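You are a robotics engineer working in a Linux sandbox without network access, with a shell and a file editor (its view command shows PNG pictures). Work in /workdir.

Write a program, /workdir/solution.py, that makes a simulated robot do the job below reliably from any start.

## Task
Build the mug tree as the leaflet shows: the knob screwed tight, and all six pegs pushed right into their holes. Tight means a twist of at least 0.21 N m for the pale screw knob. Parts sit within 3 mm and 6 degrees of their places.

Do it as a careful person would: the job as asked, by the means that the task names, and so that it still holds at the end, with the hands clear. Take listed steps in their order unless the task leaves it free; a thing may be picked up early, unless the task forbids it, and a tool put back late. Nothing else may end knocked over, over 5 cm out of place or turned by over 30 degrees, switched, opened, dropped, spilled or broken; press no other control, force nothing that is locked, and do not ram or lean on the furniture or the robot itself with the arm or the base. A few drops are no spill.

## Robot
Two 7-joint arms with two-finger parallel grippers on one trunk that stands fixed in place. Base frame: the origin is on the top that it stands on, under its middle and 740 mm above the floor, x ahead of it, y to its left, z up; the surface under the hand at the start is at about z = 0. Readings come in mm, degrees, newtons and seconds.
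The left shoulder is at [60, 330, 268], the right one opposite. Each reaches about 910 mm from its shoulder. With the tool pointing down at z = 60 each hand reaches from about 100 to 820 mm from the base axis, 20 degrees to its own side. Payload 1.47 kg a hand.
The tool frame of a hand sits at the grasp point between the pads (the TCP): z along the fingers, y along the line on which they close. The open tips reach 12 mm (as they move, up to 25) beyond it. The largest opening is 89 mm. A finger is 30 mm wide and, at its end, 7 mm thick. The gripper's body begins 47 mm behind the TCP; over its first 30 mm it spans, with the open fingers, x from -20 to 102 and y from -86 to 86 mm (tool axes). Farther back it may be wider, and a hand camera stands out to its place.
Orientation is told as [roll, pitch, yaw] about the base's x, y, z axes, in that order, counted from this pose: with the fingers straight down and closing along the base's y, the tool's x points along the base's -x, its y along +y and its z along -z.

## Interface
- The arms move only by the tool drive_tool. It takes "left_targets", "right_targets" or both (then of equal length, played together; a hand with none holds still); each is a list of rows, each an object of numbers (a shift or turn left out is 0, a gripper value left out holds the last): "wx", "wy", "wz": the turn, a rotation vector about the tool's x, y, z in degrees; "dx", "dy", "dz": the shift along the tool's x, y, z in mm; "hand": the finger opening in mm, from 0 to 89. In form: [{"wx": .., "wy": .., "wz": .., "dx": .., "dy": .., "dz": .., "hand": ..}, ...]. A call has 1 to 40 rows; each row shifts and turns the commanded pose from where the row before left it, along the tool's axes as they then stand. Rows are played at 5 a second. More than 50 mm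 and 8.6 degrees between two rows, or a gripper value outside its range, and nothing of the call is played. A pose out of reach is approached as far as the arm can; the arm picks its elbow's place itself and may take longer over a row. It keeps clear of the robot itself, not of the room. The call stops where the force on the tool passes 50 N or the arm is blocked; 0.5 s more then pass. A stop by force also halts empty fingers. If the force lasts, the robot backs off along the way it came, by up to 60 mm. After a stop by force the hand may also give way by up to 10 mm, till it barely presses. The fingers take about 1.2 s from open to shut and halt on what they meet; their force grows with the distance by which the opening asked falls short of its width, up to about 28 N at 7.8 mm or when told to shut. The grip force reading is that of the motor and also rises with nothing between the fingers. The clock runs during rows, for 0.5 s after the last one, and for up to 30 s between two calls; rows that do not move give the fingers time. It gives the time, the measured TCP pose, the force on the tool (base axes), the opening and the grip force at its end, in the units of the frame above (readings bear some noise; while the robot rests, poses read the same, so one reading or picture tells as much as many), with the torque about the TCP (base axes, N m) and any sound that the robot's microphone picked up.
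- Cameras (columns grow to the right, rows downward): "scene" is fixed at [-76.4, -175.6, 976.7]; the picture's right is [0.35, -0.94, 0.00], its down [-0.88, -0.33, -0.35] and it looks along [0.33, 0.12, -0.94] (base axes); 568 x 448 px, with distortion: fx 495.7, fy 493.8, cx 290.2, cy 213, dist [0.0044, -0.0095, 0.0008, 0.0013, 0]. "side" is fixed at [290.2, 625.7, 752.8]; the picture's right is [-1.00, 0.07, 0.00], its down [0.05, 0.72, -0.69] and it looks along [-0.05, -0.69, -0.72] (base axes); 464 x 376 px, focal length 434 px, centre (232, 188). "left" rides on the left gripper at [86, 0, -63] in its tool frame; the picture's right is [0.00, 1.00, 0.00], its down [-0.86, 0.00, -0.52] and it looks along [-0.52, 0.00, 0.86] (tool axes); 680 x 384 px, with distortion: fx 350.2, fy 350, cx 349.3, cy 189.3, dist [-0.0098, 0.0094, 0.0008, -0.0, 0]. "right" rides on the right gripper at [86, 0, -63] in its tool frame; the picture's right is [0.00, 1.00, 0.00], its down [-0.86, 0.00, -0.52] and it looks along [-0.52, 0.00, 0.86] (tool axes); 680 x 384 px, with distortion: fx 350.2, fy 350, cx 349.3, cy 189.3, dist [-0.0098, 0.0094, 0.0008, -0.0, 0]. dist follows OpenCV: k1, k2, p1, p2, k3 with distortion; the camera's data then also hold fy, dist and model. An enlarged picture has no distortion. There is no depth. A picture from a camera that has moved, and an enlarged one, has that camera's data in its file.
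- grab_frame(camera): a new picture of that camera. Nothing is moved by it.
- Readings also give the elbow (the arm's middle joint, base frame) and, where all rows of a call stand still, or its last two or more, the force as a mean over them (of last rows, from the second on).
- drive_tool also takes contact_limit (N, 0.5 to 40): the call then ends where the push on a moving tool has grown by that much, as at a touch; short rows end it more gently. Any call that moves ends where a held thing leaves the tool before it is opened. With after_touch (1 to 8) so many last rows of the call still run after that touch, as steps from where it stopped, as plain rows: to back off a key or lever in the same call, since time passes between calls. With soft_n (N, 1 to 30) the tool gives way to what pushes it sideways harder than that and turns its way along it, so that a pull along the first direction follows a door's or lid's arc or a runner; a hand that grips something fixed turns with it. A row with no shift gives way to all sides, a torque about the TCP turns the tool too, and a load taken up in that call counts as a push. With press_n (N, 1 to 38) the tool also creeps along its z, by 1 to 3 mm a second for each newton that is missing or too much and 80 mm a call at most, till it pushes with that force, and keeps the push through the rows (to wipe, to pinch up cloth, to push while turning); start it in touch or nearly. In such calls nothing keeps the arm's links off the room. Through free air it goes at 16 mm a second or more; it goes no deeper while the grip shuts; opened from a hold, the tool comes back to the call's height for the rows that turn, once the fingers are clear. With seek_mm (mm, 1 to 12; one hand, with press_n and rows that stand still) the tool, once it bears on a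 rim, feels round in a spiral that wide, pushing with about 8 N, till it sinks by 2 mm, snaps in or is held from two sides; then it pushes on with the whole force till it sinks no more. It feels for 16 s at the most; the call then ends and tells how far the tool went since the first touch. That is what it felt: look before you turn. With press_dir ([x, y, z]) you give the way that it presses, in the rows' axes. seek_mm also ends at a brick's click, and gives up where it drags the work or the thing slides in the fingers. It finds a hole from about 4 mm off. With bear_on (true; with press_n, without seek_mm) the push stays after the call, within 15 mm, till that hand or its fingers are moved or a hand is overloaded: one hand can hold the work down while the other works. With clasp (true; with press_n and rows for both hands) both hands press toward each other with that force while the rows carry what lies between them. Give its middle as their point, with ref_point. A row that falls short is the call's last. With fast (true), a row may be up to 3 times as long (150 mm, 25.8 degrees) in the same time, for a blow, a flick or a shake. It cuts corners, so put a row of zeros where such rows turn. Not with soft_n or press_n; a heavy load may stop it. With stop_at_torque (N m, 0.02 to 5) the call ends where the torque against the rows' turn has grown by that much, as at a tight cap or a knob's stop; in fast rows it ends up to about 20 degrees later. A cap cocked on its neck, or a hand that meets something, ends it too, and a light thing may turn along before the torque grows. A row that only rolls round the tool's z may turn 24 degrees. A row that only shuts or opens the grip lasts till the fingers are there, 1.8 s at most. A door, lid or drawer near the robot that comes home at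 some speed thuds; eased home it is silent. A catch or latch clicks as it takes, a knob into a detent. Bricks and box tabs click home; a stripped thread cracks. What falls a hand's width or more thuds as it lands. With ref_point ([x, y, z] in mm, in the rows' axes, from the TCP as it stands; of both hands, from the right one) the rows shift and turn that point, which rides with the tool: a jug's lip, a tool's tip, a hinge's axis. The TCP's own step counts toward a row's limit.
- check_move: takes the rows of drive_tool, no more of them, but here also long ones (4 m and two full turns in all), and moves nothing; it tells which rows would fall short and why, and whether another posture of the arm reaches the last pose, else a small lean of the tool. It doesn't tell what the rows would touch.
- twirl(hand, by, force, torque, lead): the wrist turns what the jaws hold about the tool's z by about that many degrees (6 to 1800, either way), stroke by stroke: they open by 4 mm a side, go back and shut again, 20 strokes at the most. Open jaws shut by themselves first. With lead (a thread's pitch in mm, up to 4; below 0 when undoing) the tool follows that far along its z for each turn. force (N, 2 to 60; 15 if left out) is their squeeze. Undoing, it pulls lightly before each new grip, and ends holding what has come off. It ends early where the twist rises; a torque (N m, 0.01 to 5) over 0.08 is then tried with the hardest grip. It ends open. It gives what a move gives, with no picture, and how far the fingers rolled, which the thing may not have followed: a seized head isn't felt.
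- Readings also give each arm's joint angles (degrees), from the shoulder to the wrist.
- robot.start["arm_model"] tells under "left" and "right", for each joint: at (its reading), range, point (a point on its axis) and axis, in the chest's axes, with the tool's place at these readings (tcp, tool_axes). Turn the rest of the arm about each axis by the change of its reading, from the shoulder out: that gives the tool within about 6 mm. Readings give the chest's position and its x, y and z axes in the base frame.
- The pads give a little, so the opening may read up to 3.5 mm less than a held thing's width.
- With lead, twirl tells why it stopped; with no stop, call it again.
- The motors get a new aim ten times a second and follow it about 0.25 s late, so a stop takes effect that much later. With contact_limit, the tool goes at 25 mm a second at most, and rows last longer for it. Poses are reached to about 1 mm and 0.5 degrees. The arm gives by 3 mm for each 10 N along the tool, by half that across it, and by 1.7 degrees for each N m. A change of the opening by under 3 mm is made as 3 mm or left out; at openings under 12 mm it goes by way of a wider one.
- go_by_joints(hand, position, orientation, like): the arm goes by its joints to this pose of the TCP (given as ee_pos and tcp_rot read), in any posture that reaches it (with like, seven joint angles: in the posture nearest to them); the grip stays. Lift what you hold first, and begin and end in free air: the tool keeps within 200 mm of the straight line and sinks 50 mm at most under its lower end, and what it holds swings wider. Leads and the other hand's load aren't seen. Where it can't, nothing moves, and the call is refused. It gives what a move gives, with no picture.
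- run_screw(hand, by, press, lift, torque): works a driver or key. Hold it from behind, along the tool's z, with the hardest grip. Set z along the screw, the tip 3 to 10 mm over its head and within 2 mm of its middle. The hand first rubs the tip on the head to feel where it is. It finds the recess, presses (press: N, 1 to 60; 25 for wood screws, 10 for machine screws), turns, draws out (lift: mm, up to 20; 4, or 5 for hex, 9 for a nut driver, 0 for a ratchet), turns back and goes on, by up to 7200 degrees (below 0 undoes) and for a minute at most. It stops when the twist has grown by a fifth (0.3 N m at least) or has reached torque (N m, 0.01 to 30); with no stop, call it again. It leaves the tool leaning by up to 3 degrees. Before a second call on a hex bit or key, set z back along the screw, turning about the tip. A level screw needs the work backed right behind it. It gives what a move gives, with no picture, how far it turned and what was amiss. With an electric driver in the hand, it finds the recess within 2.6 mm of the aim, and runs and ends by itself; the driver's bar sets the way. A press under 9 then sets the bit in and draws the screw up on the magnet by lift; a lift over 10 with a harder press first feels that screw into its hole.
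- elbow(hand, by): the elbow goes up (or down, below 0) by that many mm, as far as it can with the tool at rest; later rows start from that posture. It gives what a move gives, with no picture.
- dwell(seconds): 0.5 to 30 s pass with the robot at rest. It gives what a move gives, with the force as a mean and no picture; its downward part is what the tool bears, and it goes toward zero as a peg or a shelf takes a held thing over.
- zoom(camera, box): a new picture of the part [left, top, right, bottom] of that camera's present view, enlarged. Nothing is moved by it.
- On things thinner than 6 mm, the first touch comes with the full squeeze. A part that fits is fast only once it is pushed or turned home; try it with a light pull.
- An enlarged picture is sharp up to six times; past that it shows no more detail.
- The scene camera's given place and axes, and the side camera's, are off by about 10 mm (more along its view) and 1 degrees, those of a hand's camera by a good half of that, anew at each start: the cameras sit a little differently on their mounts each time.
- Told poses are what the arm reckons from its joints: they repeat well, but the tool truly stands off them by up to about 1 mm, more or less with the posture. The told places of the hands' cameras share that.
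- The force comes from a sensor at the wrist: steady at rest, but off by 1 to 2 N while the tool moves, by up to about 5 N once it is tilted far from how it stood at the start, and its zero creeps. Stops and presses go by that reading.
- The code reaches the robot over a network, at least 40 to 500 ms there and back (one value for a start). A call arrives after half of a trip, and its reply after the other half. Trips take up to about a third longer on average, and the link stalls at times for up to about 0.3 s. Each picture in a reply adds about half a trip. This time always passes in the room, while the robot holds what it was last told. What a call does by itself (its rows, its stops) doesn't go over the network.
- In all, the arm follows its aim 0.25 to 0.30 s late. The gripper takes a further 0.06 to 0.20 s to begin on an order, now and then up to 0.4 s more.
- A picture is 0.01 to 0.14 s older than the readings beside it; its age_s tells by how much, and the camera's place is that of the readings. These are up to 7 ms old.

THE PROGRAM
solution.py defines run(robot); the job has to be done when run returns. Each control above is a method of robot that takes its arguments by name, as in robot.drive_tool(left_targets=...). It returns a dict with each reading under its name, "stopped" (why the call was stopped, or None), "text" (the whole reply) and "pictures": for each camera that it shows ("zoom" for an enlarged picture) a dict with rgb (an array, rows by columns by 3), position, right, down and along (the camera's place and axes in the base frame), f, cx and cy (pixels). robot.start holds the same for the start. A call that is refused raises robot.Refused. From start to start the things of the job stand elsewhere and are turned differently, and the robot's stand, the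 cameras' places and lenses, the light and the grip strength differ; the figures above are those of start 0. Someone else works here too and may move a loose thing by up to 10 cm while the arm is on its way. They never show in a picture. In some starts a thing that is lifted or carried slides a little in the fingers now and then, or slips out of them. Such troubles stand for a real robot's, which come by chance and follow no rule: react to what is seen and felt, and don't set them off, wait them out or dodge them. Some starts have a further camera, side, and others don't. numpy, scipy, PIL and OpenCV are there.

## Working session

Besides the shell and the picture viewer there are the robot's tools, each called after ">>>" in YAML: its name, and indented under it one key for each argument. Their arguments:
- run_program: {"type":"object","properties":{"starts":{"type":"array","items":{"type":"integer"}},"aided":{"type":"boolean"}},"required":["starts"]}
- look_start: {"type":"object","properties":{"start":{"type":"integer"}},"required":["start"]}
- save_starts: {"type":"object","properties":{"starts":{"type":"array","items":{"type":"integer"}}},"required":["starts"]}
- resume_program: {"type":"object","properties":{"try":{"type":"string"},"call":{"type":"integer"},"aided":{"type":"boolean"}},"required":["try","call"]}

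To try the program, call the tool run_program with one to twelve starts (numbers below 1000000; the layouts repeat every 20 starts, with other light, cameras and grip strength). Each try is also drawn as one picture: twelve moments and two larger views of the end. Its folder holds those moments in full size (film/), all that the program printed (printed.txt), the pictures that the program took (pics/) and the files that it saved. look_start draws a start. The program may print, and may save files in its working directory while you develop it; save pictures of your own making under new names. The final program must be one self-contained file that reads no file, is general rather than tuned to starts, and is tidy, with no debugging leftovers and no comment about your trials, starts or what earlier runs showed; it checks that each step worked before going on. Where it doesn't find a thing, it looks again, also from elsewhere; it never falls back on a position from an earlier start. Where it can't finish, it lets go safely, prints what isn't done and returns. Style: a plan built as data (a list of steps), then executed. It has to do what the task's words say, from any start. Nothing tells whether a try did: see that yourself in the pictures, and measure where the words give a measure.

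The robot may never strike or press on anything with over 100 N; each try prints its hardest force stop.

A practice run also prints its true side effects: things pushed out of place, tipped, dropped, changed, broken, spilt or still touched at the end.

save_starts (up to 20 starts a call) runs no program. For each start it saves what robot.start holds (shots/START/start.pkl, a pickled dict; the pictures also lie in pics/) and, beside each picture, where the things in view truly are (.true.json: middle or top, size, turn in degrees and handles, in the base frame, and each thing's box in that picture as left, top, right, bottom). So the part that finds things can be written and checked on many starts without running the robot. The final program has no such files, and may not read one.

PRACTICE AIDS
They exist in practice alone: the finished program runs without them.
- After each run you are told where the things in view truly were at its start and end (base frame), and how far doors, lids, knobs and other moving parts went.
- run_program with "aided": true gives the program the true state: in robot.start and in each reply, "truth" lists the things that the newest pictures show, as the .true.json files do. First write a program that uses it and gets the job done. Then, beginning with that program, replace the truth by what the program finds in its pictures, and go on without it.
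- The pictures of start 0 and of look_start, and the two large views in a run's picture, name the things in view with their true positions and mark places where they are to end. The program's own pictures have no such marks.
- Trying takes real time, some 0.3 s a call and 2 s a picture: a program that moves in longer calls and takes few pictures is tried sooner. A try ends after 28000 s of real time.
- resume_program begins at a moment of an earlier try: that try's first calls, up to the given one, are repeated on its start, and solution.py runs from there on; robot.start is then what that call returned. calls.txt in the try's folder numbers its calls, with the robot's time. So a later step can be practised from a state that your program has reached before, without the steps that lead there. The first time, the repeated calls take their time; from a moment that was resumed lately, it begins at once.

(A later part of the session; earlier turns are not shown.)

```bash
cd /workdir && cat src/40_bench.py src/70_plan.py
```

```text
# ---------------------------------------------------------------- what stands where

KIT = {HUB: 2, SPACER: 1, COLLAR: 1, KNOB: 1, PEG: 6}
UNSEEN_TABLE = (280.0, 0.0, 520.0, 0.0, 285.0)
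TREE_OUTLINE, SHOULDER_RADIUS = [(70, 15), (94, 190), (94, 290)], 128.0  # radius and height of foot and peg heads
SWEEP = [(112, 345, 408), (72, 310, 450)]  # the room that a hand needs to turn the knob: radius, bottom, top


class Camera:
    """A hand's camera, with its true place on the hand and the tones in which it shows the table."""

    def __init__(self, arm):
        self.arm, self.rig = arm, arm.rig
        self.mount, self.table = pose(CAMERA_PLACE, CAMERA_AXES), None

    def look(self, point=None, size=None):
        """A new view; with a size, an enlarged one that shows so many mm round the point from top to bottom."""
        arm = self.arm
        frame, in_way = arm.pose @ self.mount, self.rig.other(arm).balls()
        if size is None:
            picture = self.rig.call("grab_frame", camera=arm.side)["pictures"][arm.side]
        else:
            lens = self.rig.robot.start["pictures"][arm.side]
            whole, local = np.array(lens["rgb"].shape[1::-1]), apply(inverse(frame), point)
            half = whole / 2 * np.clip(size * lens["f"] / local[2] / whole[1], 1 / 6, 0.99)
            middle = np.clip(local[:2] / local[2] * lens["f"] + [lens["cx"], lens["cy"]], half, whole - half)
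            box = np.r_[middle - half, middle + half].round().astype(int).tolist()
            picture = self.rig.call("zoom", camera=arm.side, box=box)["pictures"]["zoom"]
            in_way = in_way[norm(in_way[:, :3] - frame[:3, 3]) < norm(local)]
        return View(picture, frame, self.table, arm.pose, arm.opening, in_way)

    def calibrate(self, views):
        """Works out the camera's place and the table's tones from its first views, and puts those views right."""
        mount, agreement = camera_mount(views)
        if agreement < 0.4:
            raise Trouble(f"the {self.arm.side} camera does not show its fingers clearly")
        self.mount = mount
        for view in views:
            view.frame = view.tool @ mount
        self.table = table_tones(views)
        for view in views:
            view.table = self.table


class Bench:
    """What is known about the things on the table."""

    def __init__(self, rig):
        self.rig = rig
        self.leaflet = self.wall = self.foot = self.rod = None
        self.stack, self.pegs, self.loose, self.bystanders = [], [], [], []
        self.sockets, self.misses = [], []
        self.overviews = self.start_views()
        self.place_scenery(self.overviews)

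    @property
    def tree(self):
        return [self.foot, self.rod, *self.stack, *self.pegs] if self.foot else []

    @property
    def hubs(self):
        return [part for part in self.stack if part.shape is HUB]

    def move_tree(self, motion):
        for part in self.tree:
            part.frame = motion @ part.frame

    def obstacles(self, arm=None, without=()):
        """All that is in the way of this arm; without an arm, the robot's arms are left out."""
        found = Obstacles(TRUNK + [(x, y, 35, 0, BLOCK_TOP) for x, y, _ in self.sockets], [], self.leaflet, self.wall)
        if self.foot is None:
            found.cylinders.append(UNSEEN_TABLE)
        for thing in [*self.tree, *self.loose, *self.bystanders]:
            if thing not in without:
                found.cylinders += thing.cylinders() if thing.upright else []
                found.balls += [] if thing.upright else list(thing.balls())
        if arm:
            other = self.rig.other(arm)
            found.balls += [*other.balls(), (*other.linkage.shoulder, 120)]
            if other.duty == "screwing":
                found.cylinders += [(*self.foot.place[:2], *tier) for tier in SWEEP]
        return found

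    def start_views(self):
        """The pictures of the start that show enough of the table to tell its tones."""
        views = []
        for name, picture in self.rig.robot.start["pictures"].items():
            own = [(arm.pose, arm.opening) for arm in self.rig.arms if arm.side == name] or [(None, None)]
            arms = np.concatenate([arm.balls() for arm in self.rig.arms if arm.side != name])
            view = View(picture, told_frame(picture), None, *own[0], arms)
            view.table = table_tones([view])
            if view.table is not None:
                views.append(view)
        return views

    def place_scenery(self, views):
        """Finds the leaflet and the wall."""
        if self.leaflet is None:
            self.leaflet = find_leaflet(views)
        self.blank_out(views)
        self.wall = find_wall(views) or self.wall

    def blank_out(self, views):
        """Leaves the leaflet's pictures of the parts, and the parts that are already in place, out of these views."""
        hulls = [apply(part.frame, part.shape.rings().reshape(-1, 3)) for part in self.stack + self.pegs]
        hulls += [] if self.leaflet is None else [apply(self.leaflet, LEAFLET_FACE)]
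        for view, hull in itertools.product(views, hulls):
            view.paint(view.clear, hull, 0.0)

    def wanted(self):
        """How many of each shape should be loose on the table."""
        used = [*self.stack, *self.pegs, *[arm.load for arm in self.rig.arms if arm.load]]
        return {shape: count - sum(part.shape is shape for part in used) for shape, count in KIT.items()}

    def missing(self):
        return [shape for shape, count in self.wanted().items() if sum(t.shape is shape for t in self.loose) < count]

    def places(self, step):
        """Where a loose thing might rest: not in anything solid, nor where two close looks have shown nothing."""
        places = grid(*WORK_AREA, step)
        solid = Obstacles(TRUNK + [(*arm.linkage.shoulder[:2], 55, 0, 99) for arm in self.rig.arms], wall=self.wall)
        solid.cylinders += [(*a[:2], 12, 0, 99) for a, b in itertools.combinations(self.misses, 2) if norm(a - b) < 12]
        solid.cylinders += [tier for thing in [self.foot, *self.bystanders] for tier in thing.cylinders()]
        return places[solid.gap(np.c_[places + UP * 10, np.zeros(len(places))]) > 4]

    def take_stock(self, views, may_lie):
        """Finds everything anew in views from above. What none of them shows is taken to be where it was."""
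        if self.foot is None:
            self.place_scenery(self.overviews + views)
        self.place_foot(views)
        self.blank_out(views)
        self.bystanders = find_mallet(views, self.places(8)) or self.bystanders
        unseen = [thing for thing in self.loose if not any(view.shows(thing.middle) for view in views)]
        wanted = {shape: count - sum(t.shape is shape for t in unseen) for shape, count in self.wanted().items()}
        self.loose = unseen + find_parts(views, {s: n for s, n in wanted.items() if n > 0}, self.places(4), may_lie)
        for thing in self.loose:
            if thing.shape is HUB and thing.upright:
                thing.frame = hole_yaw(views, thing)[0].frame
        standing_pegs = [thing.place for thing in self.loose if socket(thing)]
        self.sockets = standing_pegs + [old for old in self.sockets if all(norm(old - new) > 8 for new in standing_pegs)]

    def place_foot(self, views):
        foot = find_foot(views)
        if foot and self.foot:
            self.move_tree(pose(foot.place - self.foot.place))
        elif foot:
            self.foot, self.rod = foot, Thing(ROD, foot.frame)
        elif self.foot is None:
            raise Lost("the foot is not to be seen")

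    def around(self, thing):
        return [other for other in [*self.loose, *self.tree] if other is not thing and norm(other.place - thing.place) < 200]

    def confirm(self, view, thing, reach):
        """Measures a loose thing in a close view. Returns the motion from where it was thought to be."""
        found, agreement = settle([view], thing, reach, self.around(thing))
        if conviction(view, found, agreement) < 1:
            self.misses.append(thing.middle)
            raise Lost(f"the {thing.shape.name} is not where it was")
        motion, thing.frame = found.frame @ inverse(thing.frame), found.frame
        return motion

    def inspect(self, view, thing):
        """As confirm, for the first close view, which also tells how the thing rests and where a hub's holes are."""
        def rated(trial):
            trial, agreement = settle([view], trial, 9, self.around(thing))
            holes = hole_yaw([view], trial)[1] if trial.shape is HUB and agreement > 0.5 else 0
            return agreement + holes, agreement, trial

        rating, agreement, rival = max(map(rated, restings(thing)), key=lambda item: item[0])
        likelier = rating > rated(thing)[0] + 0.07 and conviction(view, rival, agreement) > 1.1
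        if likelier and angle_between(rival.axis, thing.axis) > 10:
            thing.frame = rival.frame
            raise Misjudged(f"the {thing.shape.name} rests otherwise than it seemed")
        motion = self.confirm(view, thing, 9)
        if thing.shape is HUB and thing.axis[2] > 0.9:
            seen, darkness = hole_yaw([view], thing)
            if darkness > 0.3:
                error, thing.frame = wrap(seen.yaw - thing.yaw, 120), seen.frame
                if abs(error) > 12 and self.hubs:
                    raise Misjudged("the hub's holes lie otherwise than it seemed")
        return motion

    def measure_tree(self, views, parts, reach, hiding=()):
        """Moves the tree to where these views show these parts of it."""
        others = [part for part in self.tree if part not in parts]
        found = fit(views, parts, (reach, reach, 1, 0, 0, 0), None, [*others, *hiding], reach, holes=False)
        if found.agreement < 0.4 or found.count < 20:
            raise Lost("the tree is not where it was")
        self.move_tree(pose(found.motion[:3, 3] * [1, 1, 0]))

    def measure_turn(self, view):
        """Turns the tree to where a view from above shows its pegs, if it does. It may have lagged far behind."""
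        def rating(turn):
            motion = turned(rotation(UP * turn), self.foot.place)
            edges = visible_edges(view, [peg.moved(motion) for peg in self.pegs], self.stack)
            return np.sum(view.find_edges(edges, 1.5)[1] - 0.6) - 0.2 * abs(turn) if len(edges.points) > 30 else 0.0

        best, turn = max((rating(turn), turn) for turn in range(-24, 85, 3))
        if best > 4:
            self.move_tree(turned(rotation(UP * turn), self.foot.place))

    def roomier(self):
        """The least shift, within the 5 cm that a thing may be out of place, that lets the whole tree turn freely."""
        obstacles = self.obstacles(without=self.tree)
        obstacles.cylinders += [(*arm.linkage.shoulder[:2], SHOULDER_RADIUS, 200, 340) for arm in self.rig.arms]
        around = heading(np.arange(0, 360, 10.0))
        outline = np.concatenate([self.foot.place + around * radius + UP * z for radius, z in TREE_OUTLINE])
        shifts = np.concatenate([around[::2] * distance for distance in (0, 20, 32, 44)])
        room = obstacles.gap(np.pad(shifts[:, None] + outline, ((0, 0), (0, 0), (0, 1)))).min(1)
        return shifts[np.argmax(np.minimum(room, 15) - 0.3 * norm(shifts))]

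    def measure_hub(self, view, hub, shift, turn, hiding=()):
        """A hub on the rod as a view from its side shows it; it may be off by about this shift and this turn.

        Returns None if none of its holes shows.
        """
        others = [*[part for part in self.tree if part not in (hub, self.rod)], *hiding]
        found = fit([view], [hub], (shift, shift, 2, 0, 0, 0), None, others, shift, holes=False)
        if found.agreement < 0.4:
            raise Lost("a hub is not where it should be")
        return measure_holes(view, hub.moved(found.motion), turn, others)

    def measure_seated_peg(self, view, peg):
        """How far a peg stands out of the place that it should have in its hole; None if it is not there."""
        found = fit([view], [peg], (1, 1, 5, 2, 2, 0), peg.frame, self.tree, 9, holes=False)
        seen = peg.moved(found.motion)
        return (seen.place - peg.place) @ peg.axis if conviction(view, seen, found.agreement) > 0.9 else None

    def free_spots(self, near, count=5):
        """Places of bare table in both arms' reach that have room round them, the nearest first."""
        places = grid((170, -220), (470, 260), 20)
        room = self.obstacles().gap(np.c_[places + UP * 30, np.zeros(len(places))])
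        costs = norm(places - near) / 3 + np.abs(places[:, 1]) / 3 + 3 * np.maximum(110 - room, 0)
        spots = []
        for k in np.argsort(costs):
            if room[k] > 48 and len(spots) < count and all(norm(places[k] - spot) > 70 for spot in spots):
                spots.append(places[k])
        return spots


# ---------------------------------------------------------------- the plan

TRIES = 12
PLAN = [
    ("find the parts", Builder.survey, [(KNOB,)]),
    ("lower hub onto the rod", Builder.stack, [HUB, SEATS["lower hub"]]),
    ("long spacer onto the rod", Builder.stack, [SPACER, SEATS["spacer"]]),
    ("upper hub onto the rod, its holes between the lower ones", Builder.stack, [HUB, SEATS["upper hub"]]),
    ("short collar onto the rod", Builder.stack, [COLLAR, SEATS["collar"]]),
    ("knob onto its thread", Builder.start_knob, []),
    ("knob tight", Builder.tighten_knob, []),
    *[(f"lower peg {number}", Builder.fit_peg, [0]) for number in (1, 2, 3)],
    *[(f"upper peg {number}", Builder.fit_peg, [1]) for number in (1, 2, 3)],
    ("hands clear", Builder.withdraw, []),
]


def carry_out(builder, name, action, arguments):
    """Does one step, trying again after trouble. Returns whether it is done."""
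    troubles = []
    while len(troubles) < TRIES:
        try:
            if troubles:
                builder.recover(troubles)
            action(builder, *arguments)
            return True
        except Trouble as trouble:
            troubles.append(trouble)
            print(f"{name}: {trouble}")
    return False


def run(robot):
    builder = Builder(robot)
    for number, step in enumerate(PLAN):
        if not carry_out(builder, *step):
            carry_out(builder, *PLAN[-1])
            print("Not done:", "; ".join(name for name, _, _ in PLAN[number:-1]) or step[0])
            return
    print("The mug tree is built.")
```

```bash
cd /workdir && cat src/20_vision.py
```

```text
# ---------------------------------------------------------------- shapes

def perpendicular(points, tangents, outward, eye):
    """Normals of the planes through the eye and these pieces of edge, pointing outward."""
    normals = unit(np.cross(tangents, points - eye))
    return normals * np.where(np.sum(normals * outward, -1) < 0, -1, 1)[:, None]


@dataclass
class Edges:
    """Points on edges, with the normals of the planes in which the eye sees them."""
    points: np.ndarray
    normals: np.ndarray

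    def __add__(self, other):
        return Edges(np.r_[self.points, other.points], np.r_[self.normals, other.normals])

    def __getitem__(self, which):
        return Edges(self.points[which], self.normals[which])

    def moved(self, T):
        return Edges(apply(T, self.points), self.normals @ T[:3, :3].T)


class Turned:
    """A part turned on a lathe. Its frame is at the middle of its underside, z along its axis."""

    def __init__(self, name, colour, profile, bore=0.0, holes=False):
        self.name, self.colour, self.bore, self.holes = name, colour, bore, holes
        self.profile = np.array(profile, float)
        self.radius, self.height = self.profile.max(0)
        self.middle = UP * self.height / 2

    def rings(self, count=24):
        around = heading(np.linspace(0, 360, count, endpoint=False))
        return self.profile[:, None, :1] * around + self.profile[:, None, 1:] * UP

    def outline(self, eye):
        """Where the line of sight grazes the part, seen from a point in its frame."""
        closed = np.r_[[[0, self.profile[0, 1]]], self.profile, [[0, self.profile[-1, 1]]]]
        steps = np.diff(closed, axis=0)
        faces = unit(steps[:, ::-1] * [1, -1])
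        distance, towards = max(norm(eye[:2]), 1e-6), bearing(eye)
        level = np.sum(faces * (closed[:-1] - [0, eye[2]]), 1)
        spacing = max(1.5, self.radius / 14)
        points, tangents, outward = [], [], []
        for start, step, (out, up), offset in zip(closed, steps, faces, level):
            if abs(offset) < abs(out) * distance:
                count = int(norm(step) / spacing + 0.7)
                r, z = (start + (np.arange(count)[:, None] + 0.5) / max(count, 1) * step).T
                for side in (-1, 1):
                    way = heading(towards + side * np.degrees(np.arccos(offset / (out * distance))))
                    points.append(r[:, None] * way + z[:, None] * UP)
                    tangents.append(np.tile(step[0] * way + step[1] * UP, (count, 1)))
                    outward.append(np.tile(out * way + up * UP, (count, 1)))
        for k, (r, z) in enumerate(self.profile):
            if steps[k, 0] * steps[k + 1, 1] > steps[k, 1] * steps[k + 1, 0]:
                angles = np.linspace(0, 360, int(2 * np.pi * r / spacing) + 1, endpoint=False)
                facing = faces[k:k + 2, :1] * distance * np.cos(np.radians(angles - towards)) - level[k:k + 2, None]
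                ways = heading(angles[facing[0] * facing[1] < 0])
                out, up = faces[k] + faces[k + 1]
                points.append(r * ways + z * UP)
                tangents.append(np.cross(UP, ways))
                outward.append(out * ways + up * UP)
        points, tangents, outward = map(np.concatenate, (points, tangents, outward))
        return Edges(points, perpendicular(points, tangents, outward, eye))

    def marks(self, eye, bore=True, holes=True):
        """The rims of the bore and of the peg holes that face the eye."""
        around = heading(np.arange(0, 360, 15.0))
        rims = []
        if bore and self.bore and abs(unit(eye - self.middle)[2]) > 0.5:
            rims.append(self.bore * around + UP * self.height * (eye[2] > 0))
        for angle in HOLE_BEARINGS if holes and self.holes else ():
            mouth, axis = hole(angle)
            if unit(eye - mouth) @ heading(angle) > 0.25:
                rims.append(hole_rim(angle, around))
        edges = Edges(np.empty((0, 3)), np.empty((0, 3)))
        for rim in rims:
            edges += Edges(rim, perpendicular(rim, np.roll(rim, 1, 0) - np.roll(rim, -1, 0), rim - rim.mean(0), eye))
        return edges

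    def balls(self):
        """Balls that cover the part."""
        radius = min(self.radius, self.height / 2)
        heights = np.linspace(0.8 * radius, self.height - 0.8 * radius, int(self.height / radius / 1.5) + 1)
        return np.array([(0, 0, z, self.radius + 1) for z in heights])

    def tiers(self):
        """Cylinders (radius, bottom, top) that cover the part: one for its wide end, one for what is slender."""
        r, z = self.profile.T
        last = min(np.flatnonzero(r > self.radius / 2)[-1] + 1, len(r) - 1)
        return [(self.radius, z[0], z[last])] + [(r[last:].max(), z[last], self.height)] * int(z[last] < self.height - 5)


def hole(angle):
    """The mouth of a hub's peg hole and its axis, pointing out."""
    return heading(angle) * HUB.radius + UP * HOLE_HEIGHT, heading(angle, HOLE_RISE)


def hole_rim(angle, around):
    """Points where the hole meets the hub's wall, or nearer to or farther from its axis as `around` is scaled."""
    side, up = around[:, :1] * HOLE_RADIUS, around[:, 1:2] * HOLE_RADIUS
    out = np.sqrt(HUB.radius ** 2 - side ** 2)
    rise = np.radians(HOLE_RISE)
    z = HOLE_HEIGHT + up / np.cos(rise) + (out - HUB.radius) * np.tan(rise)
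    return out * heading(angle) + side * heading(angle + 90) + z * UP


HOLE_BEARINGS, HOLE_HEIGHT, HOLE_RISE, HOLE_RADIUS = (0.0, 120.0, 240.0), 30.5, 40.0, 5.1
HUB = Turned("hub", "pale", [(21.4, 0), (28.1, 2.9), (28.9, 5.1), (29, 41), (27.9, 44.2), (24.1, 48.9), (20.6, 50)],
             4.6, True)
SPACER = Turned("spacer", "red", [(16.8, 0), (18.4, 2.1), (17.9, 5.6), (13.9, 9.4), (17.7, 20.3), (17.7, 31.8),
                                  (13.9, 42.8), (17.9, 46.4), (18.4, 49.9), (16.8, 52)], 4.6)
COLLAR = Turned("collar", "red", [(13.6, 0), (18.3, 6.7), (18.4, 13.1), (13.9, 20)], 4.6)
KNOB = Turned("knob", "pale", [(11.8, 0), (13.4, 1.6), (12.9, 4.8), (8.2, 10.8), (12.4, 15.8), (15.7, 21), (15.8, 30.2),
                               (15, 33.1), (7.3, 42.7), (2.7, 47.4), (0.4, 48)])
PEG = Turned("peg", "dark", [(3.4, 0), (4.87, 1.8), (4.87, 30), (7, 31.4), (7.2, 34.4), (5.8, 37.4), (6.9, 51.1),
                             (5.15, 80.5), (8.2, 86.3), (8.1, 90.8), (0.4, 95)])
DISC = Turned("foot", "red", [(80, 0), (80, 11), (72, 18)])
FOOT = Turned("foot", "red", [(80, 0), (80, 11), (72, 18), (58, 21), (32, 24), (22, 30), (14.5, 40), (23.5, 58),
                              (21.5, 73), (14, 85), (20.5, 94), (20, 98)])
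ROD = Turned("rod", "steel", [(4, 98), (4, 279.8), (2.8, 281)])
MALLET_HEAD = Turned("mallet", "brown", [(33, 0), (37, 12), (35, 70), (28, 88)])
MALLET = Turned("mallet", "brown", [(45, 0), (45, 100), (22, 110), (22, 245)])


# ---------------------------------------------------------------- pictures

TONES = np.float32([[1, -1, 0], [0, 1, -1], [1 / 3, 1 / 3, 1 / 3]]).T
TONE_WEIGHTS = np.float32([3.0, 3.0, 1.0])


def soft_step(value, width):
    return 0.5 + 0.5 * np.tanh(value / width / 2)


def finger_blocks(opening):
    """The corners of boxes that cover the fingers and their links, in the tool frame."""
    half, tip = opening / 2, fingertip_reach(opening)
    boxes = [((-15, 15), (half, half + 7.3), (tip - 46, tip)), ((-8, 8), (half, half + 14.5), (tip - 60, tip - 17)),
             ((-20, 20), (half + 4, half + 40), (tip - 62, tip - 38))]
    return [np.array(list(itertools.product(*box))) * [1, side, 1] for box in boxes for side in (-1, 1)]


def told_frame(picture):
    u, _, v = np.linalg.svd(np.c_[picture["right"], picture["down"], picture["along"]])
    return pose(picture["position"], u @ v)


class View:
    """A picture without its distortion, as tones: log red/green, log green/blue and log brightness."""

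    def __init__(self, picture, frame, table=0.0, tool=None, opening=None, in_way=np.empty((0, 4))):
        self.frame, self.table, self.tool, self.opening, self.in_way = frame, table, tool, opening, in_way
        self.focal = np.array([picture["f"], picture.get("fy", picture["f"])])
        self.centre = np.array([picture["cx"], picture["cy"]])
        rgb = np.ascontiguousarray(picture["rgb"])
        if "dist" in picture:
            lens = np.r_[np.c_[np.diag(self.focal), self.centre], [[0, 0, 1]]]
            rgb = cv2.undistort(rgb, lens, np.array(picture["dist"]))
        self.light = cv2.GaussianBlur(rgb.astype(np.float32), (0, 0), 0.7) + 6
        self.tones = np.log(self.light) @ TONES
        self.size = np.array(rgb.shape[1::-1])

    @property
    def eye(self):
        return self.frame[:3, 3]

    def in_tool_frame(self):
        view = copy.copy(self)
        view.frame, view.tool = inverse(self.tool) @ self.frame, np.eye(4)
        view.in_way = np.c_[apply(inverse(self.tool), self.in_way[:, :3]), self.in_way[:, 3]]
        return view

    def depth(self, points):
        return (points - self.eye) @ self.frame[:3, 2]

    def project(self, points):
        local = (np.asarray(points) - self.eye) @ self.frame[:3, :3]
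        return local[..., :2] / np.maximum(local[..., 2:], 1.0) * self.focal + self.centre

    def on_plane(self, pixels, z=0.0):
        rays = np.concatenate([(pixels - self.centre) / self.focal, np.ones(pixels.shape[:-1] + (1,))], -1)
        rays = rays @ self.frame[:3, :3].T
        return self.eye + rays * (z - self.eye[2]) / np.minimum(rays[..., 2:], -1e-6)

    def sample(self, image, pixels):
        """An image's values at any array of pixels; zero outside it."""
        flat = np.clip(pixels.reshape(-1, 2), -9, 9000).astype(np.float32)
        grid = np.resize(flat, (len(flat) // 256 + 1, 256, 2))
        values = cv2.remap(image, grid, None, cv2.INTER_LINEAR)
        return values.reshape((-1,) + image.shape[2:])[:len(flat)].reshape(pixels.shape[:-1] + image.shape[2:])

    def shows(self, points):
        return (self.sample(self.clear, self.project(points)) > 0.9) & (self.depth(points) > 20)

    def paint(self, mask, points, value=1.0):
        """Marks what the convex hull of these points covers."""
        if (self.depth(points) > 3).all():
            corners = cv2.convexHull(np.clip(self.project(points), -9000, 9000).astype(np.float32))
            cv2.fillConvexPoly(mask, np.round(corners * 8).astype(np.int32), value, shift=3)

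    def silhouette(self, shape, frame):
        mask = np.zeros(self.size[::-1], np.float32)
        rings = apply(frame, shape.rings())
        for lower, upper in zip(rings, rings[1:]):
            self.paint(mask, np.r_[lower, upper])
        return mask

    @cached_property
    def clear(self):
        """Where the picture shows the room and not the hand's own fingers or the balls that are in its way."""
        hidden = np.ones(self.size[::-1], np.float32)
        hidden[3:-3, 3:-3] = 0
        for block in finger_blocks(self.opening) if self.tool is not None else ():
            self.paint(hidden, apply(self.tool, block))
        for ball in self.in_way[self.depth(self.in_way[:, :3]) > self.in_way[:, 3]]:
            centre, size = self.project(ball[:3]), 1.1 * ball[3] * self.focal[0] / self.depth(ball[:3])
            cv2.circle(hidden, np.clip(centre, -9000, 9000).astype(int).tolist(), int(size), 1.0, -1)
        return 1 - cv2.dilate(hidden, np.ones((int(self.focal[0] / 120) * 2 + 1,) * 2))

    @cached_property
    def colours(self):
        """How much each pixel looks like each material."""
        red, yellow, bright = np.moveaxis(self.tones - np.float32(self.table), -1, 0)
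        small = cv2.resize(np.clip(bright * 60 + 128, 0, 255).astype(np.uint8), None, fx=0.25, fy=0.25)
        around = (cv2.resize(cv2.medianBlur(small, 31), self.size).astype(np.float32) - 128) / 60
        reddish = soft_step(red - 0.07 - 0.35 * np.maximum(yellow, 0.1), 0.02)
        return {"red": reddish,
                "pale": soft_step(yellow + 0.05 * np.clip(bright, -1, 1) - 0.115, 0.02) * (1 - reddish),
                "dark": soft_step(np.maximum(around, -0.4) - bright - 0.27, 0.05) * soft_step(red + 0.06, 0.02),
                "brown": soft_step(yellow - 0.11, 0.02) * soft_step(0.25 - red, 0.03) * soft_step(-bright, 0.08),
                "table": soft_step(0.13 - np.abs(red), 0.02) * soft_step(yellow + 0.07, 0.02),
                "paper": soft_step(-red - yellow - 0.12, 0.025) * soft_step(bright, 0.08)}

    def normals(self, edges):
        return unit((edges.normals @ self.frame[:3, :3])[:, :2] / self.focal)

    def contrast(self, edges, offsets):
        """How sharply the tones change at these distances (mm) outward of each edge point."""
        scale = self.focal[0] / self.depth(edges.points)[:, None, None]
        normals = self.normals(edges)[:, None]
        pixels = self.project(edges.points)[:, None] + normals * offsets[:, None] * scale
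        step = np.maximum(1.0, 0.6 * (offsets[1] - offsets[0]) * scale) * normals
        along = np.clip(0.5 * scale, 0.7, 3.0) * normals[..., ::-1] * [1, -1]
        outer, inner = (sum(self.sample(self.light, pixels + k * along + side) for k in (-1, 0, 1))
                        for side in (step, -step))
        level = cv2.blur(outer + inner, (15, 1)) / 2 + 1e-3
        inside = ((pixels > 3) & (pixels < self.size - 4)).all(-1)
        return norm((outer - inner) / level @ TONES * TONE_WEIGHTS) * inside

    def find_edges(self, edges, reach):
        """The pixel of the sharpest edge within reach (mm) of each point, and how clear it is (0 to 1)."""
        scale = self.focal[0] / self.depth(edges.points)
        reach = max(reach, 2.0 / np.median(scale))
        offsets = np.linspace(-reach, reach, 25)
        contrast = self.contrast(edges, offsets)
        peaks = (contrast[:, 1:-1] >= contrast[:, :-2]) & (contrast[:, 1:-1] >= contrast[:, 2:])
        best = 1 + np.argmax(contrast[:, 1:-1] * peaks * (1 - 0.6 * (offsets[1:-1] / reach) ** 2), 1)
        rows = np.arange(len(best))
        before, peak, after = (contrast[rows, best + k] for k in (-1, 0, 1))
        fraction = np.clip((after - before) / (2 * (2 * peak - before - after) + 1e-6), -0.5, 0.5)
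        distance = (offsets[best] + fraction * (offsets[1] - offsets[0])) * scale
        pixels = self.project(edges.points) + self.normals(edges) * distance[:, None]
        return pixels, np.clip((peak - 0.04) / 0.14, 0, 1) * peaks[rows, best - 1]


# ---------------------------------------------------------------- measuring things

@dataclass(eq=False)
class Thing:
    """A part and its frame."""
    shape: Turned
    frame: np.ndarray

    @property
    def place(self):
        return self.frame[:3, 3]

    @property
    def axis(self):
        return self.frame[:3, 2]

    @property
    def upright(self):
        return abs(self.axis[2]) > 0.9

    @property
    def upside_down(self):
        return self.axis[2] < -0.9

    @property
    def middle(self):
        return apply(self.frame, self.shape.middle)

    @property
    def yaw(self):
        return bearing(self.frame[:3, 0])

    def moved(self, T):
        return Thing(self.shape, T @ self.frame)

    def facing_camera(self):
        """The same load in a frame that has its x on the camera's side."""
        return Thing(self.shape, self.frame @ upright(0, bearing(CAMERA_PLACE @ self.frame[:3, :3])))

    def balls(self):
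        balls = self.shape.balls()
        return np.c_[apply(self.frame, balls[:, :3]), balls[:, 3]]

    def cylinders(self):
        return [(*self.place[:2], radius, *sorted(self.place[2] + self.axis[2] * np.array(ends)))
                for radius, *ends in self.shape.tiers()]


def visible_edges(view, things, hiding=(), bore=True, holes=True):
    """The edges of these things that no finger and no other thing hides."""
    everything = [*things, *hiding]
    masks = [view.silhouette(thing.shape, thing.frame) for thing in everything]
    found = Edges(np.empty((0, 3)), np.empty((0, 3)))
    for thing, own in zip(things, masks):
        eye = apply(inverse(thing.frame), view.eye)
        outline = thing.shape.outline(eye).moved(thing.frame)
        margin = np.maximum(1.5, 0.4 * view.focal[0] / np.maximum(view.depth(outline.points), 10))[:, None]
        edges = outline[view.sample(own, view.project(outline.points) + margin * view.normals(outline)) < 0.5]
        edges += thing.shape.marks(eye, bore, holes).moved(thing.frame)
        pixels = view.project(edges.points)
        shown = (view.sample(view.clear, pixels) > 0.9) & (view.depth(edges.points) > 20)
        for other, mask in zip(everything, masks):
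            if other is not thing:
                covered = view.sample(cv2.dilate(mask, np.ones((5, 5))), pixels) > 0.1
                shown &= ~(covered & in_front(other, edges.points, view.eye))
        found += edges[shown]
    return found


def in_front(thing, points, eye):
    """Whether the thing, where it covers these points in a picture, is the nearer."""
    start, ends = apply(inverse(thing.frame), eye), apply(inverse(thing.frame), points)
    samples = ends[:, None] + unit(start - ends)[:, None] * np.arange(0.0, 320.0, 3.0)[:, None]
    r, z = thing.shape.profile.T
    inside = norm(samples[..., :2]) < np.interp(samples[..., 2], z, r, left=-9, right=-9) + 1.5
    return inside.any(1)


@dataclass
class Fit:
    """A motion that brings things to where pictures show them, and the share of their edges that then agree."""
    motion: np.ndarray
    agreement: float
    count: int


def fit(views, things, spread, about=None, hiding=(), reach=4.0, **marks):
    """Moves things as one body till their edges meet those in the pictures.

    `spread` tells how far they may be off: shifts along and turns round the axes of the frame `about`.
    """
    def edges_after(motion):
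        moved = [thing.moved(motion) for thing in things]
        pairs = [(view, visible_edges(view, moved, hiding, **marks)) for view in views]
        return [(view, edges) for view, edges in pairs if len(edges.points)]

    about = pose(things[0].middle) if about is None else about
    shift = best_shift(edges_after(np.eye(4)), about[:3, :3], np.array(spread[:3], float), reach)
    return align(edges_after, about, np.array(spread, float), shift, (min(reach, 3.0), 2.0, 1.2, 0.8))


def align(edges_after, about, spread, shift, windows):
    """Seeks each edge within a narrowing window, and each time solves for the motion that meets them best."""
    state, free = np.r_[shift, 0, 0, 0], np.flatnonzero(spread)

    def motion(values):
        return about @ pose(values[:3], rotation(values[3:])) @ inverse(about)

    agreement, count = 0.0, 0
    for window in windows:
        seen = [(view, apply(inverse(motion(state)), edges.points), view.normals(edges), *view.find_edges(edges, window))
                for view, edges in edges_after(motion(state))]
        if not seen:
            break
        clearness = np.concatenate([item[4] for item in seen])
        pixel = np.concatenate([view.depth(apply(motion(state), points)) / view.focal[0] for view, points, *_ in seen])

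        def misses(values):
            return pixel * np.concatenate([np.sum((view.project(apply(motion(values), points)) - pixels) * normals, 1)
                                           for view, points, normals, pixels, _ in seen])

        noise = 0.08 + 0.35 * pixel
        J = np.array([misses(state + 0.01 * np.eye(6)[k]) - misses(state) for k in free]).T / 0.01
        for _ in range(6):
            miss = misses(state)
            weight = 0.25 * clearness / (1 + (miss / (noise + window / 8)) ** 2) ** 2 / noise ** 2
            state[free] -= np.linalg.solve(J.T @ (weight[:, None] * J) + np.diag(spread[free] ** -2.0),
                                           J.T @ (weight * miss) + state[free] / spread[free] ** 2)
        agreement = float(np.mean((np.abs(misses(state)) < 0.3 + pixel) * np.minimum(2 * clearness, 1)))
        count = len(pixel)
    return Fit(motion(state), agreement, count)


def best_shift(seen, axes, spread, reach):
    """The shift, up to reach, that lays the most edge points on edges."""
    steps = np.linspace(-reach, reach, 2 * int(min(reach / 0.7, 12)) + 1)
    grid = np.array(list(itertools.product(*[steps[np.abs(steps) <= 3 * s + 1e-6] for s in spread])))
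    votes = -0.5 * np.sum((grid / np.maximum(spread, 1e-6)) ** 2, 1)
    offsets = np.linspace(-1.8 * reach, 1.8 * reach, 2 * len(steps) + 9)
    for view, edges in seen:
        edges = edges[::len(edges.points) // 120 + 1]
        strength = np.minimum(view.contrast(edges, offsets) / 0.3, 1)
        index = np.round((grid @ axes.T @ edges.normals.T - offsets[0]) / (offsets[1] - offsets[0])).astype(int)
        votes += strength[np.arange(len(strength)), np.clip(index, 0, len(offsets) - 1)].sum(1)
    return grid[np.argmax(votes)]


def guess_held(view, load, spread, reach, doubt, about=None):
    """A load fitted to a view, and its rating: how well the view agrees, less the doubt in such a change."""
    found = fit([view], [load], spread, about, reach=reach, holes=False)
    return load.moved(found.motion), found.agreement * min(found.count / 30, 1) - doubt


def measure_held(view, load):
    """A part in the fingers, all in the tool frame, and its rating. It may have slid far, or swivelled."""
    outward = load.axis * np.sign(load.axis[2])
    rated = [guess_held(view, load, (1.5, 0.3, 1.5, 0.2, 0.2, 0.2), 3, 0)]
    rated += [guess_held(view, load.moved(pose(slide * outward)), (4, 0.3, 4, 0.2, 0.2, 0.2), 9, 0.04)
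              for slide in (0, 10, 20, 30, 40)]
    slid = max(rated, key=lambda pair: pair[1])[0]
    if load.shape is PEG:
        own_axes = pose(load.middle, load.facing_camera().frame[:3, :3])
        rated = [guess_held(view, load, (0.35, 0.3, slide, 0.2, 0.5, 0.2), 2 * slide + 1, 0.003 * slide, own_axes)
                 for slide in (1, 6)]
        rated += swivelled_pegs(view, load) + swivelled_pegs(view, slid)
    else:
        rated.append(guess_held(view, slid, (4, 0.3, 4, 0.2, 6, 0.2), 6, 0.14))
    return max(rated, key=lambda pair: pair[1])


def swivelled_pegs(view, peg):
    """Rated guesses at a peg that may have swivelled between the fingertips as its end was pushed aside."""
    pivot = peg.place + peg.axis * ((UP * (fingertip_reach(view.opening) - 2) - peg.place) @ peg.axis)
    starts = [(swivel, 1.0) for swivel in (0, -4, 4, -8, 8, -13, 13, -19, 19)] + [(0, 3.5), (-7, 3.5), (7, 3.5)]
    return [guess_held(view, peg.moved(turned(rotation([0, swivel, 0]), pivot)),
                       (0.8 * slide, 0.3, 1.5 * slide, 0.2, 2, 0.2), 4 * slide,
                       0.05 + 0.003 * abs(swivel) + 0.02 * slide, pose(pivot)) for swivel, slide in starts]


def finger_edges(opening, eye):
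    """The outline of the fingers in the tool frame."""
    pieces = [((15.3, 6.9, -4), (15.3, 6.9, -14), (0, 1, 0), 8), ((15.3, 3.3, -0.8), (15.3, 5.5, -0.8), (0, 0, 1), 4),
              ((7.4, 13.8, -23), (7.4, 13.8, -33), (0, 1, 0), 8)]
    if opening > 45:
        pieces += [((9, 0, 0.2), (-9, 0, 0.2), (0, -1, 1), 10), ((-14.8, 0, -7), (-14.8, 0, -34), (-1, -1, 0), 16)]
    corner = np.array([0, opening / 2, fingertip_reach(opening)])
    rows = np.array([(point + corner, np.subtract(end, start), outward) for start, end, outward, count in pieces
                     for point in np.linspace(start, end, count)])
    points, tangents, outward = np.concatenate([rows, rows * [1, -1, 1]]).transpose(1, 0, 2)
    return Edges(points, perpendicular(points, tangents, outward, eye))


def camera_mount(views):
    """A hand camera's true frame in the tool frame, from where it sees the fingers at several openings."""
    views = [view.in_tool_frame() for view in views]
    told = views[0].frame
    sideways = np.arange(-21, 21.1, 1.2)
    shifts = np.array(list(itertools.product(sideways, sideways, np.arange(-35, 35.1, 2.5))))
    votes = 0
    for view in views:
        edges = finger_edges(view.opening, view.eye)[::2]
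        pixels, step = view.project(edges.points + (shifts @ CAMERA_AXES.T)[:, None]), 3 * view.normals(edges)
        bright = np.ascontiguousarray(view.tones[..., 2])
        votes += np.clip(view.sample(bright, pixels + step) - view.sample(bright, pixels - step), -0.5, 0.5).sum(1)

    def edges_after(motion):
        return [(view, finger_edges(view.opening, apply(inverse(motion), view.eye)).moved(motion)) for view in views]

    found = align(edges_after, told, np.array([6, 6, 12, 0.5, 0.5, 0.5]), shifts[np.argmax(votes)], (2, 1.2, 0.8, 0.6))
    return inverse(found.motion) @ told, found.agreement
```

```bash
cd /workdir && cat src/50_hands.py; cat dev/t48.py; cat dev/sab.py
```

```text
# ---------------------------------------------------------------- going, looking, taking

HOVER, USUAL_COST = 95.0, 7.0
RAISING_LEANS = [25, 15, -60, -70]  # at which a thing that lies can be taken so as to stand it up
STATIONS = [(400, 230, 165, 20.0), (310, 130, 90, 55.0), (310, 350, 90, WIDE_OPEN)]  # x, y, yaw, opening; left arm
STATION_HEIGHT = 410.0
PARKING_PLACES = [(x, y, STATION_HEIGHT) for x, y in ((320, 430), (300, 360), (220, 520), (140, 570))]


@dataclass
class Grip:
    """How a part is taken: where on its axis, how far the fingertips go past that point, and at what lean."""
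    height: float
    depth: float
    width: float
    opening: float
    lean: float

    @property
    def least_opening(self):
        return self.width + 9

    def at(self, thing, yaw, lean=None):
        """The tool's pose. Close to the table, it grips nearer to the fingers' low corner and less deep."""
        lean = self.lean if lean is None else lean
        point = apply(thing.frame, UP * self.height)
        room = (point[2] if thing.upright else thing.shape.radius) - 2.5
        sin, cos = abs(np.sin(np.radians(lean))), np.cos(np.radians(lean))
        aside = np.clip(15 - (room - 6 * cos) / (sin + 1e-6), 0, 11) if lean else 0.0
        depth = min(self.depth, (room - (15 - aside) * sin) / cos)
        return pose_with([aside * np.sign(lean), 0, fingertip_reach(self.width) - depth], point, attitude(yaw, lean))

    def poses(self, thing, leans):
        yaws = np.arange(0, 360, 15) if thing.upright else bearing(thing.axis) + np.array([0, 180])
        return [self.at(thing, yaw, lean) for lean in leans for yaw in yaws]


GRIPS = {HUB: Grip(28, 11, 57.6, 82, 35), SPACER: Grip(28, 11, 35.5, 60, 35), COLLAR: Grip(10, 7, 35.6, 60, 0),
         KNOB: Grip(25, 13, 30.8, 55, 0), PEG: Grip(49, 7, 14.0, 30, 0)}


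def picking(grasp):
    return [backed(grasp, HOVER), grasp, shifted(grasp, UP * 90)]


def setting_down(load, rest):
    """The tool's pose that puts a load in this frame, or as little above it as keeps the fingers off the table."""
    T = rest @ inverse(load.facing_camera().frame)
    corners = apply(T, [(x, 0, fingertip_reach(GRIPS[load.shape].width)) for x in (-15, 15)])
    return shifted(T, UP * np.clip(3 - corners[:, 2].min(), 0, 12))


def withdrawn(T):
    """Where a hand goes once it has let go: straight up if it points down, else mostly outward."""
    outward = -T[:3, 2] * [1, 1, 0]
    return shifted(T, UP * 90 if norm(outward) < 0.3 else unit(outward) * 105 + UP * 25)


class Hands:
    """What the two arms can do with loose things."""

    def __init__(self, robot):
        self.rig = Rig(robot)
        self.bench = Bench(self.rig)
        self.cameras = {arm: Camera(arm) for arm in self.rig.arms}

    @property
    def free_arms(self):
        return [arm for arm in self.rig.arms if arm.duty in (None, "parked") and not arm.load]

    def carrier(self, shape):
        return next((arm for arm in self.rig.arms if arm.load and arm.load.shape is shape), None)

    def travel(self, arm, choices, opening=None):
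        """Takes the arm to the first pose of the best manoeuvre. Returns that one's index, or None if none works."""
        for route in Planner(arm, self.bench, opening, arm.load).routes(choices)[:8]:
            if arm.can_follow(np.concatenate([route.path, route.work])):
                arm.duty = None
                steps = np.clip(np.minimum(route.gaps, np.roll(route.gaps, -1)), 20, ROW_SHIFT)
                stopped = arm.follow(resample(arm.aim, route.path, steps), opening)
                if stopped:
                    raise Lost(f"the {arm.side} arm was stopped on its way")
                if not arm.is_at(route.path[-1], 8, 4):
                    raise Trouble(f"the {arm.side} arm fell short")
                return route.choice
        return None

    def go(self, arm, choices, opening=None):
        """As travel, but with the other arm out of the way, and by way of its own parking place if need be."""
        self.park(self.rig.other(arm))
        choice = self.travel(arm, choices, opening)
        if choice is None and arm.duty is None:
            self.park(arm)
            choice = self.travel(arm, choices, opening)
        if choice is None:
            raise NoWay(f"the {arm.side} arm finds no way")
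        return choice

    def park(self, arm):
        """Takes an arm that has no duty up and out to its own side, well away from the tree."""
        if arm.duty is None:
            side = np.sign(arm.linkage.shoulder[1])
            places = np.repeat(PARKING_PLACES, 5, 0) * [1, side, 1]
            poses = [[pose(place, attitude(side * (45 * (k % 5) - 270)))] * 2 for k, place in enumerate(places)]
            tree = self.bench.foot.place if self.bench.foot else np.zeros(3)
            costs = np.repeat([0, 3, 3, 4], 5) + np.maximum(300 - norm((places - tree)[:, :2]), 0) / 15
            choices = Choices(poses, costs=costs)
            if self.travel(arm, choices) is None and self.detour(arm, choices) is None:
                return
            arm.duty = "parked"
            arm.straighten()

    def detour(self, arm, choices):
        """As travel, but first a little way up or inward, the fingers as they point or turned plumb."""
        place, inward = arm.aim[:3, 3], unit((arm.linkage.shoulder - arm.aim[:3, 3]) * [1, 1, 0])
        steps = [[pose(place + UP * rise + inward * nearer, R)] * 2 for rise in (0, 100, 200) for nearer in (0, 120)
                 for R in (arm.aim[:3, :3], attitude(bearing(arm.aim[:3, 1]) - 90))]
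        routes = Planner(arm, self.bench, load=arm.load).routes(Choices(steps))
        for step, route in {route.choice: route for route in routes}.items():
            if (Planner(arm, self.bench, None, arm.load, (route.work[-1], route.joints)).routes(choices)
                    and self.travel(arm, Choices([steps[step]])) is not None):
                return self.travel(arm, choices)
        return None

    def views_from_above(self, arm, shift):
        """Views of the arm's half of the table, each at another opening of the fingers."""
        side, views = np.sign(arm.linkage.shoulder[1]), []
        changes = np.array(list(itertools.product((0, -50), (0, 50), (0, -20, 20))))
        for x, y, yaw, opening in STATIONS:
            poses = [[pose([x + dx + shift[0], side * (y + dy + shift[1]), STATION_HEIGHT],
                           attitude(side * (yaw + turn + shift[2]), -15))] * 2 for dx, dy, turn in changes]
            self.park(self.rig.other(arm))
            if self.travel(arm, Choices(poses, costs=np.abs(changes) @ [0.1, 0.1, 0.2]), opening) is not None:
                views.append(self.cameras[arm].look())
        if views and self.cameras[arm].table is None:
            self.cameras[arm].calibrate(views)
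        return views

    def survey(self, may_lie=tuple(KIT)):
        """Looks the table over with each free hand, from further places for as long as a part is missing."""
        views = []
        for shift in ((0, 0, 0), (70, 60, -40), (-70, -20, 40)):
            for arm in self.free_arms:
                views += self.views_from_above(arm, shift)
            if views:
                self.bench.take_stock(views, may_lie)
            if not self.bench.missing():
                return
            may_lie = tuple(KIT)
        self.bench.misses.clear()

    def grasp_options(self, things, arms, leans, onward):
        """Yields arm, thing and grasp wherever one of the choices `onward(arm, load)` can follow, the best first."""
        for arm in arms:
            self.park(self.rig.other(arm))
        queue = []
        for thing, arm in itertools.product(things, arms):
            grasps = GRIPS[thing.shape].poses(thing, leans)
            choices = Choices([picking(grasp) for grasp in grasps], [thing])
            routes = Planner(arm, self.bench, GRIPS[thing.shape].least_opening).routes(choices)
            queue += [(route.cost + USUAL_COST, arm, thing, grasps[choice], route)
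                      for choice, route in {route.choice: route for route in routes[::-1]}.items()]
        while queue:
            queue.sort(key=lambda option: -option[0])
            _, arm, thing, grasp, route = queue.pop()
            if route is None:
                yield arm, thing, grasp
                continue
            load = thing.moved(inverse(grasp))
            planner = Planner(arm, self.bench, GRIPS[thing.shape].width, load, (route.work[-1], route.joints))
            for best in planner.routes(onward(arm, load), [thing])[:1]:
                queue.append((route.cost + best.cost, arm, thing, grasp, None))

    def take_any(self, *what):
        """Takes a thing by the first of the grasp options that the robot can do. Returns the arm, or None."""
        for arm, thing, grasp in itertools.islice(self.grasp_options(*what), 12):
            with contextlib.suppress(NoWay):
                self.take(arm, thing, grasp)
                return arm
        return None

    def take(self, arm, thing, grasp):
        """Looks at the thing from near, takes it and lifts it."""
        grip, camera, choices = GRIPS[thing.shape], self.cameras[arm], Choices([picking(grasp)], [thing])
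        opening = grip.opening if Planner(arm, self.bench, grip.opening).routes(choices) else grip.least_opening
        self.go(arm, choices, opening)
        grasp = self.bench.inspect(camera.look(), thing) @ grasp
        arm.steer(backed(grasp, 62))
        blocked = arm.steer(backed(grasp, 10), contact_limit=5) or arm.steer(grasp, 5, contact_limit=5)
        try:
            if blocked and not arm.is_at(grasp):
                raise Lost(f"something is in the way to the {thing.shape.name}")
            self.bench.confirm(camera.look(), thing, 4)
            if abs(arm.set_fingers(0) - grip.width) > 4:
                raise Lost(f"the fingers did not close on the {thing.shape.name}")
        except Lost:
            arm.release(opening)
            arm.move(backed(arm.aim, HOVER))
            raise
        load = thing.moved(inverse(arm.pose))
        arm.load = load.moved(pose([0, -load.middle[1], 0]))
        self.bench.loose.remove(thing)
        arm.move(shifted(arm.aim, UP * 30), 10)
        arm.move(shifted(arm.aim, UP * 60))

    def fetch(self, shape, arms, onward):
        """Returns the arm that holds a part of this shape, ready for the choices `onward(arm, load)`."""
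        for _ in range(5):
            if self.carrier(shape):
                return self.carrier(shape)
            things = sorted((thing for thing in self.bench.loose if thing.shape is shape),
                            key=lambda thing: norm(thing.place - self.bench.foot.place))
            if not things:
                raise Lost(f"no {shape.name} is to be seen")
            standing_up = [thing for thing in things if thing.upright and not thing.upside_down]
            if (self.take_any(standing_up, arms, [GRIPS[shape].lean], onward)
                    or shape is PEG and self.take_any(things, arms, [0, 20, 38, -12, -42, -55], onward)):
                return self.carrier(shape)
            if not any(self.bring_within_reach(thing) for thing in things):
                raise NoWay(f"the {shape.name} is out of reach")
        raise Trouble(f"the {shape.name} cannot be taken as it must be")

    def bring_within_reach(self, thing):
        """Stands a thing on a free spot in front of the robot, or lays it ready for that. Returns whether it could."""
        if thing.upside_down:
            moves = [(RAISING_LEANS, self.beds)]
        elif thing.upright:
            moves = [([0, 25, -25, -50], self.stands)]
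        else:
            moves = [(RAISING_LEANS, self.stands), ([0, 20, -20], self.beds)]
        return any(self.relocate(thing, leans, rests(thing)) for leans, rests in moves)

    def stands(self, thing):
        """Frames, each with its cost, in which a thing could stand near where it is."""
        return [(upright(spot, yaw), 0.7 * rank) for rank, spot in enumerate(self.bench.free_spots(thing.middle))
                for yaw in range(0, 360, 30)]

    def beds(self, thing):
        """Frames, each with its cost, in which a thing could lie and be taken so as to stand it up."""
        beds = [Thing(thing.shape, shifted(lying(thing.shape, yaw), spot))
                for spot in self.bench.free_spots(thing.middle) for yaw in range(0, 360, 30)]
        grip, costs = GRIPS[thing.shape], {}
        pickings = [picking(grip.at(bed, bearing(bed.axis) + 180 * (lean > 0), lean))
                    for lean in RAISING_LEANS for bed in beds]
        routes = [route for arm in self.free_arms
                  for route in Planner(arm, self.bench, grip.opening).routes(Choices(pickings), [thing])]
        for route in routes:
            bed = beds[route.choice % len(beds)]
            costs[bed] = min(route.cost, costs.get(bed, np.inf))
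        return [(bed.frame, cost) for bed, cost in costs.items()]

    @staticmethod
    def settings(load, rests):
        """Ways to set a load down in any of these frames."""
        ends = [setting_down(load, frame) for frame, _ in rests]
        return Choices([[shifted(end, UP * 50), end, backed(end, 70)] for end in ends], costs=[cost for _, cost in rests])

    def relocate(self, thing, leans, rests):
        """Takes a thing at one of these leans and sets it down in one of these frames. Returns whether it could."""
        arm = self.take_any([thing], self.free_arms, leans, lambda _, load: self.settings(load, rests))
        if arm:
            self.set_down(arm, rests)
        return arm is not None

    def set_down(self, arm, rests):
        rest = Thing(arm.load.shape, rests[self.go(arm, self.settings(arm.load, rests))][0])
        with contextlib.suppress(Misheld):
            self.measure_load(arm)
        end = setting_down(arm.load, rest.frame)
        arm.steer(shifted(end, UP * 15), contact_limit=6)
        arm.steer(shifted(end, -UP * 3), 4, contact_limit=3)
        self.bench.loose.append(rest.moved(pose((arm.carried.middle - rest.middle) * [1, 1, 0])))
        arm.release(GRIPS[rest.shape].opening)
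        arm.move(backed(arm.aim, 70))

    def measure_load(self, arm, size=None):
        """Sees how the load sits in the fingers, enlarged to `size` round its lower end if given. Returns the view."""
        view = self.cameras[arm].look(apply(arm.carried.frame, UP * 18), size)
        load, agreement = measure_held(view.in_tool_frame(), arm.load)
        if agreement < 0.45:
            raise Misheld(f"the {load.shape.name} is not in the fingers as it was")
        arm.load = load
        return view
# per peg: travel of last push, measured proud, true proud
import sys,re; sys.path.insert(0,'/workdir/dev')
from vf import *
def vec(s): return np.array([float(x) for x in s.split()])
for run in sys.argv[1:]:
    lines=open(f'runs/{run}/log.txt').read().split('\n'); out=[]
    last=V(run,max(int(f[-7:-4]) for f in glob.glob(f'runs/{run}/v*.pkl')))
    for i,l in enumerate(lines):
        if 'measure_seated_peg' in l:
            k=int(re.search(r'fit#(\d+)',l)[1]); f=F(run,k); peg=f['things'][0]; seen=peg.moved(f['motion']); v=f['views'][0]
            pushes=[x for x in lines[max(0,i-8):i] if 'push_in' in x]
            ps=[vec(re.search(r' p\[([^]]*)\]',x)[1]) for x in pushes]; Fs=[vec(re.search(r' F\[([^]]*)\]',x)[1]) for x in pushes]
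            trav=[round(float((a-b)@peg.axis),1) for a,b in zip(ps,ps[1:])]
            T=v.truth; foot=[t for t in T if 'hub' in t['name'] and abs(t['centre'][2]+5.5-peg.place[2]-14)<25]
            tp=min([t for t in T if t['name'].endswith('peg')],key=lambda t:norm(np.array(t['centre'])-peg.middle))
            c=np.array(tp['centre'])-np.array(foot[0]['centre']); tr=(norm(c[:2])-49.3)*.78+(c[2]-20.3)*.62
            d=seen.place-peg.place; dm=seen.middle-peg.middle
            print(run[-3:],k,'trav',trav,'stop',['STOP' in x for x in pushes][1:],'F',(Fs[-1]-Fs[0])@peg.axis.round(1),'proud %.1f'%(d@peg.axis),'side %.1f'%norm(np.cross(dm,peg.axis)),'true %.1f'%tr,tp['tilt'],'<<<' if tr>1.2 else '')


# ======== dev saboteur: drops parts on purpose to practise the recovery
_drops = {'hub': [0], 'spacer': [0], 'collar': [0], 'knob': [0], 'peg': [0, 3]}; _seen = {}
_fetch = Hands.fetch
def sab_fetch(self, shape, arms, onward):
    had = self.carrier(shape); arm = _fetch(self, shape, arms, onward)
    k = len(self.bench.pegs) if shape is PEG else len(self.bench.hubs) if shape is HUB else 0
    if not had and k in _drops[shape.name]:
        _drops[shape.name].remove(k); T = arm.aim
        tilt = 60 if shape is not PEG or k == 0 else 20
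        goals = [shifted(T @ pose(0, rotation([0, s * tilt, 0])), d) for s in (-1, 1) for d in
                 ([0, 0, 0],) * (shape is not PEG) + (unit((self.bench.foot.place - T[:3, 3]) * [1, 1, 0]) * 80, [-90, 0, 0], [90, 0, 0])]
        LOG('SABOTAGE', shape.name, self.travel(arm, Choices([[g, g] for g in goals])))
        arm.drive([{'hand': float(GRIPS[shape].opening)}] * 4); arm.drive([{'hand': 0.0}]); LOG('SABOTAGE failed')
    return arm
Hands.fetch = sab_fetch
```

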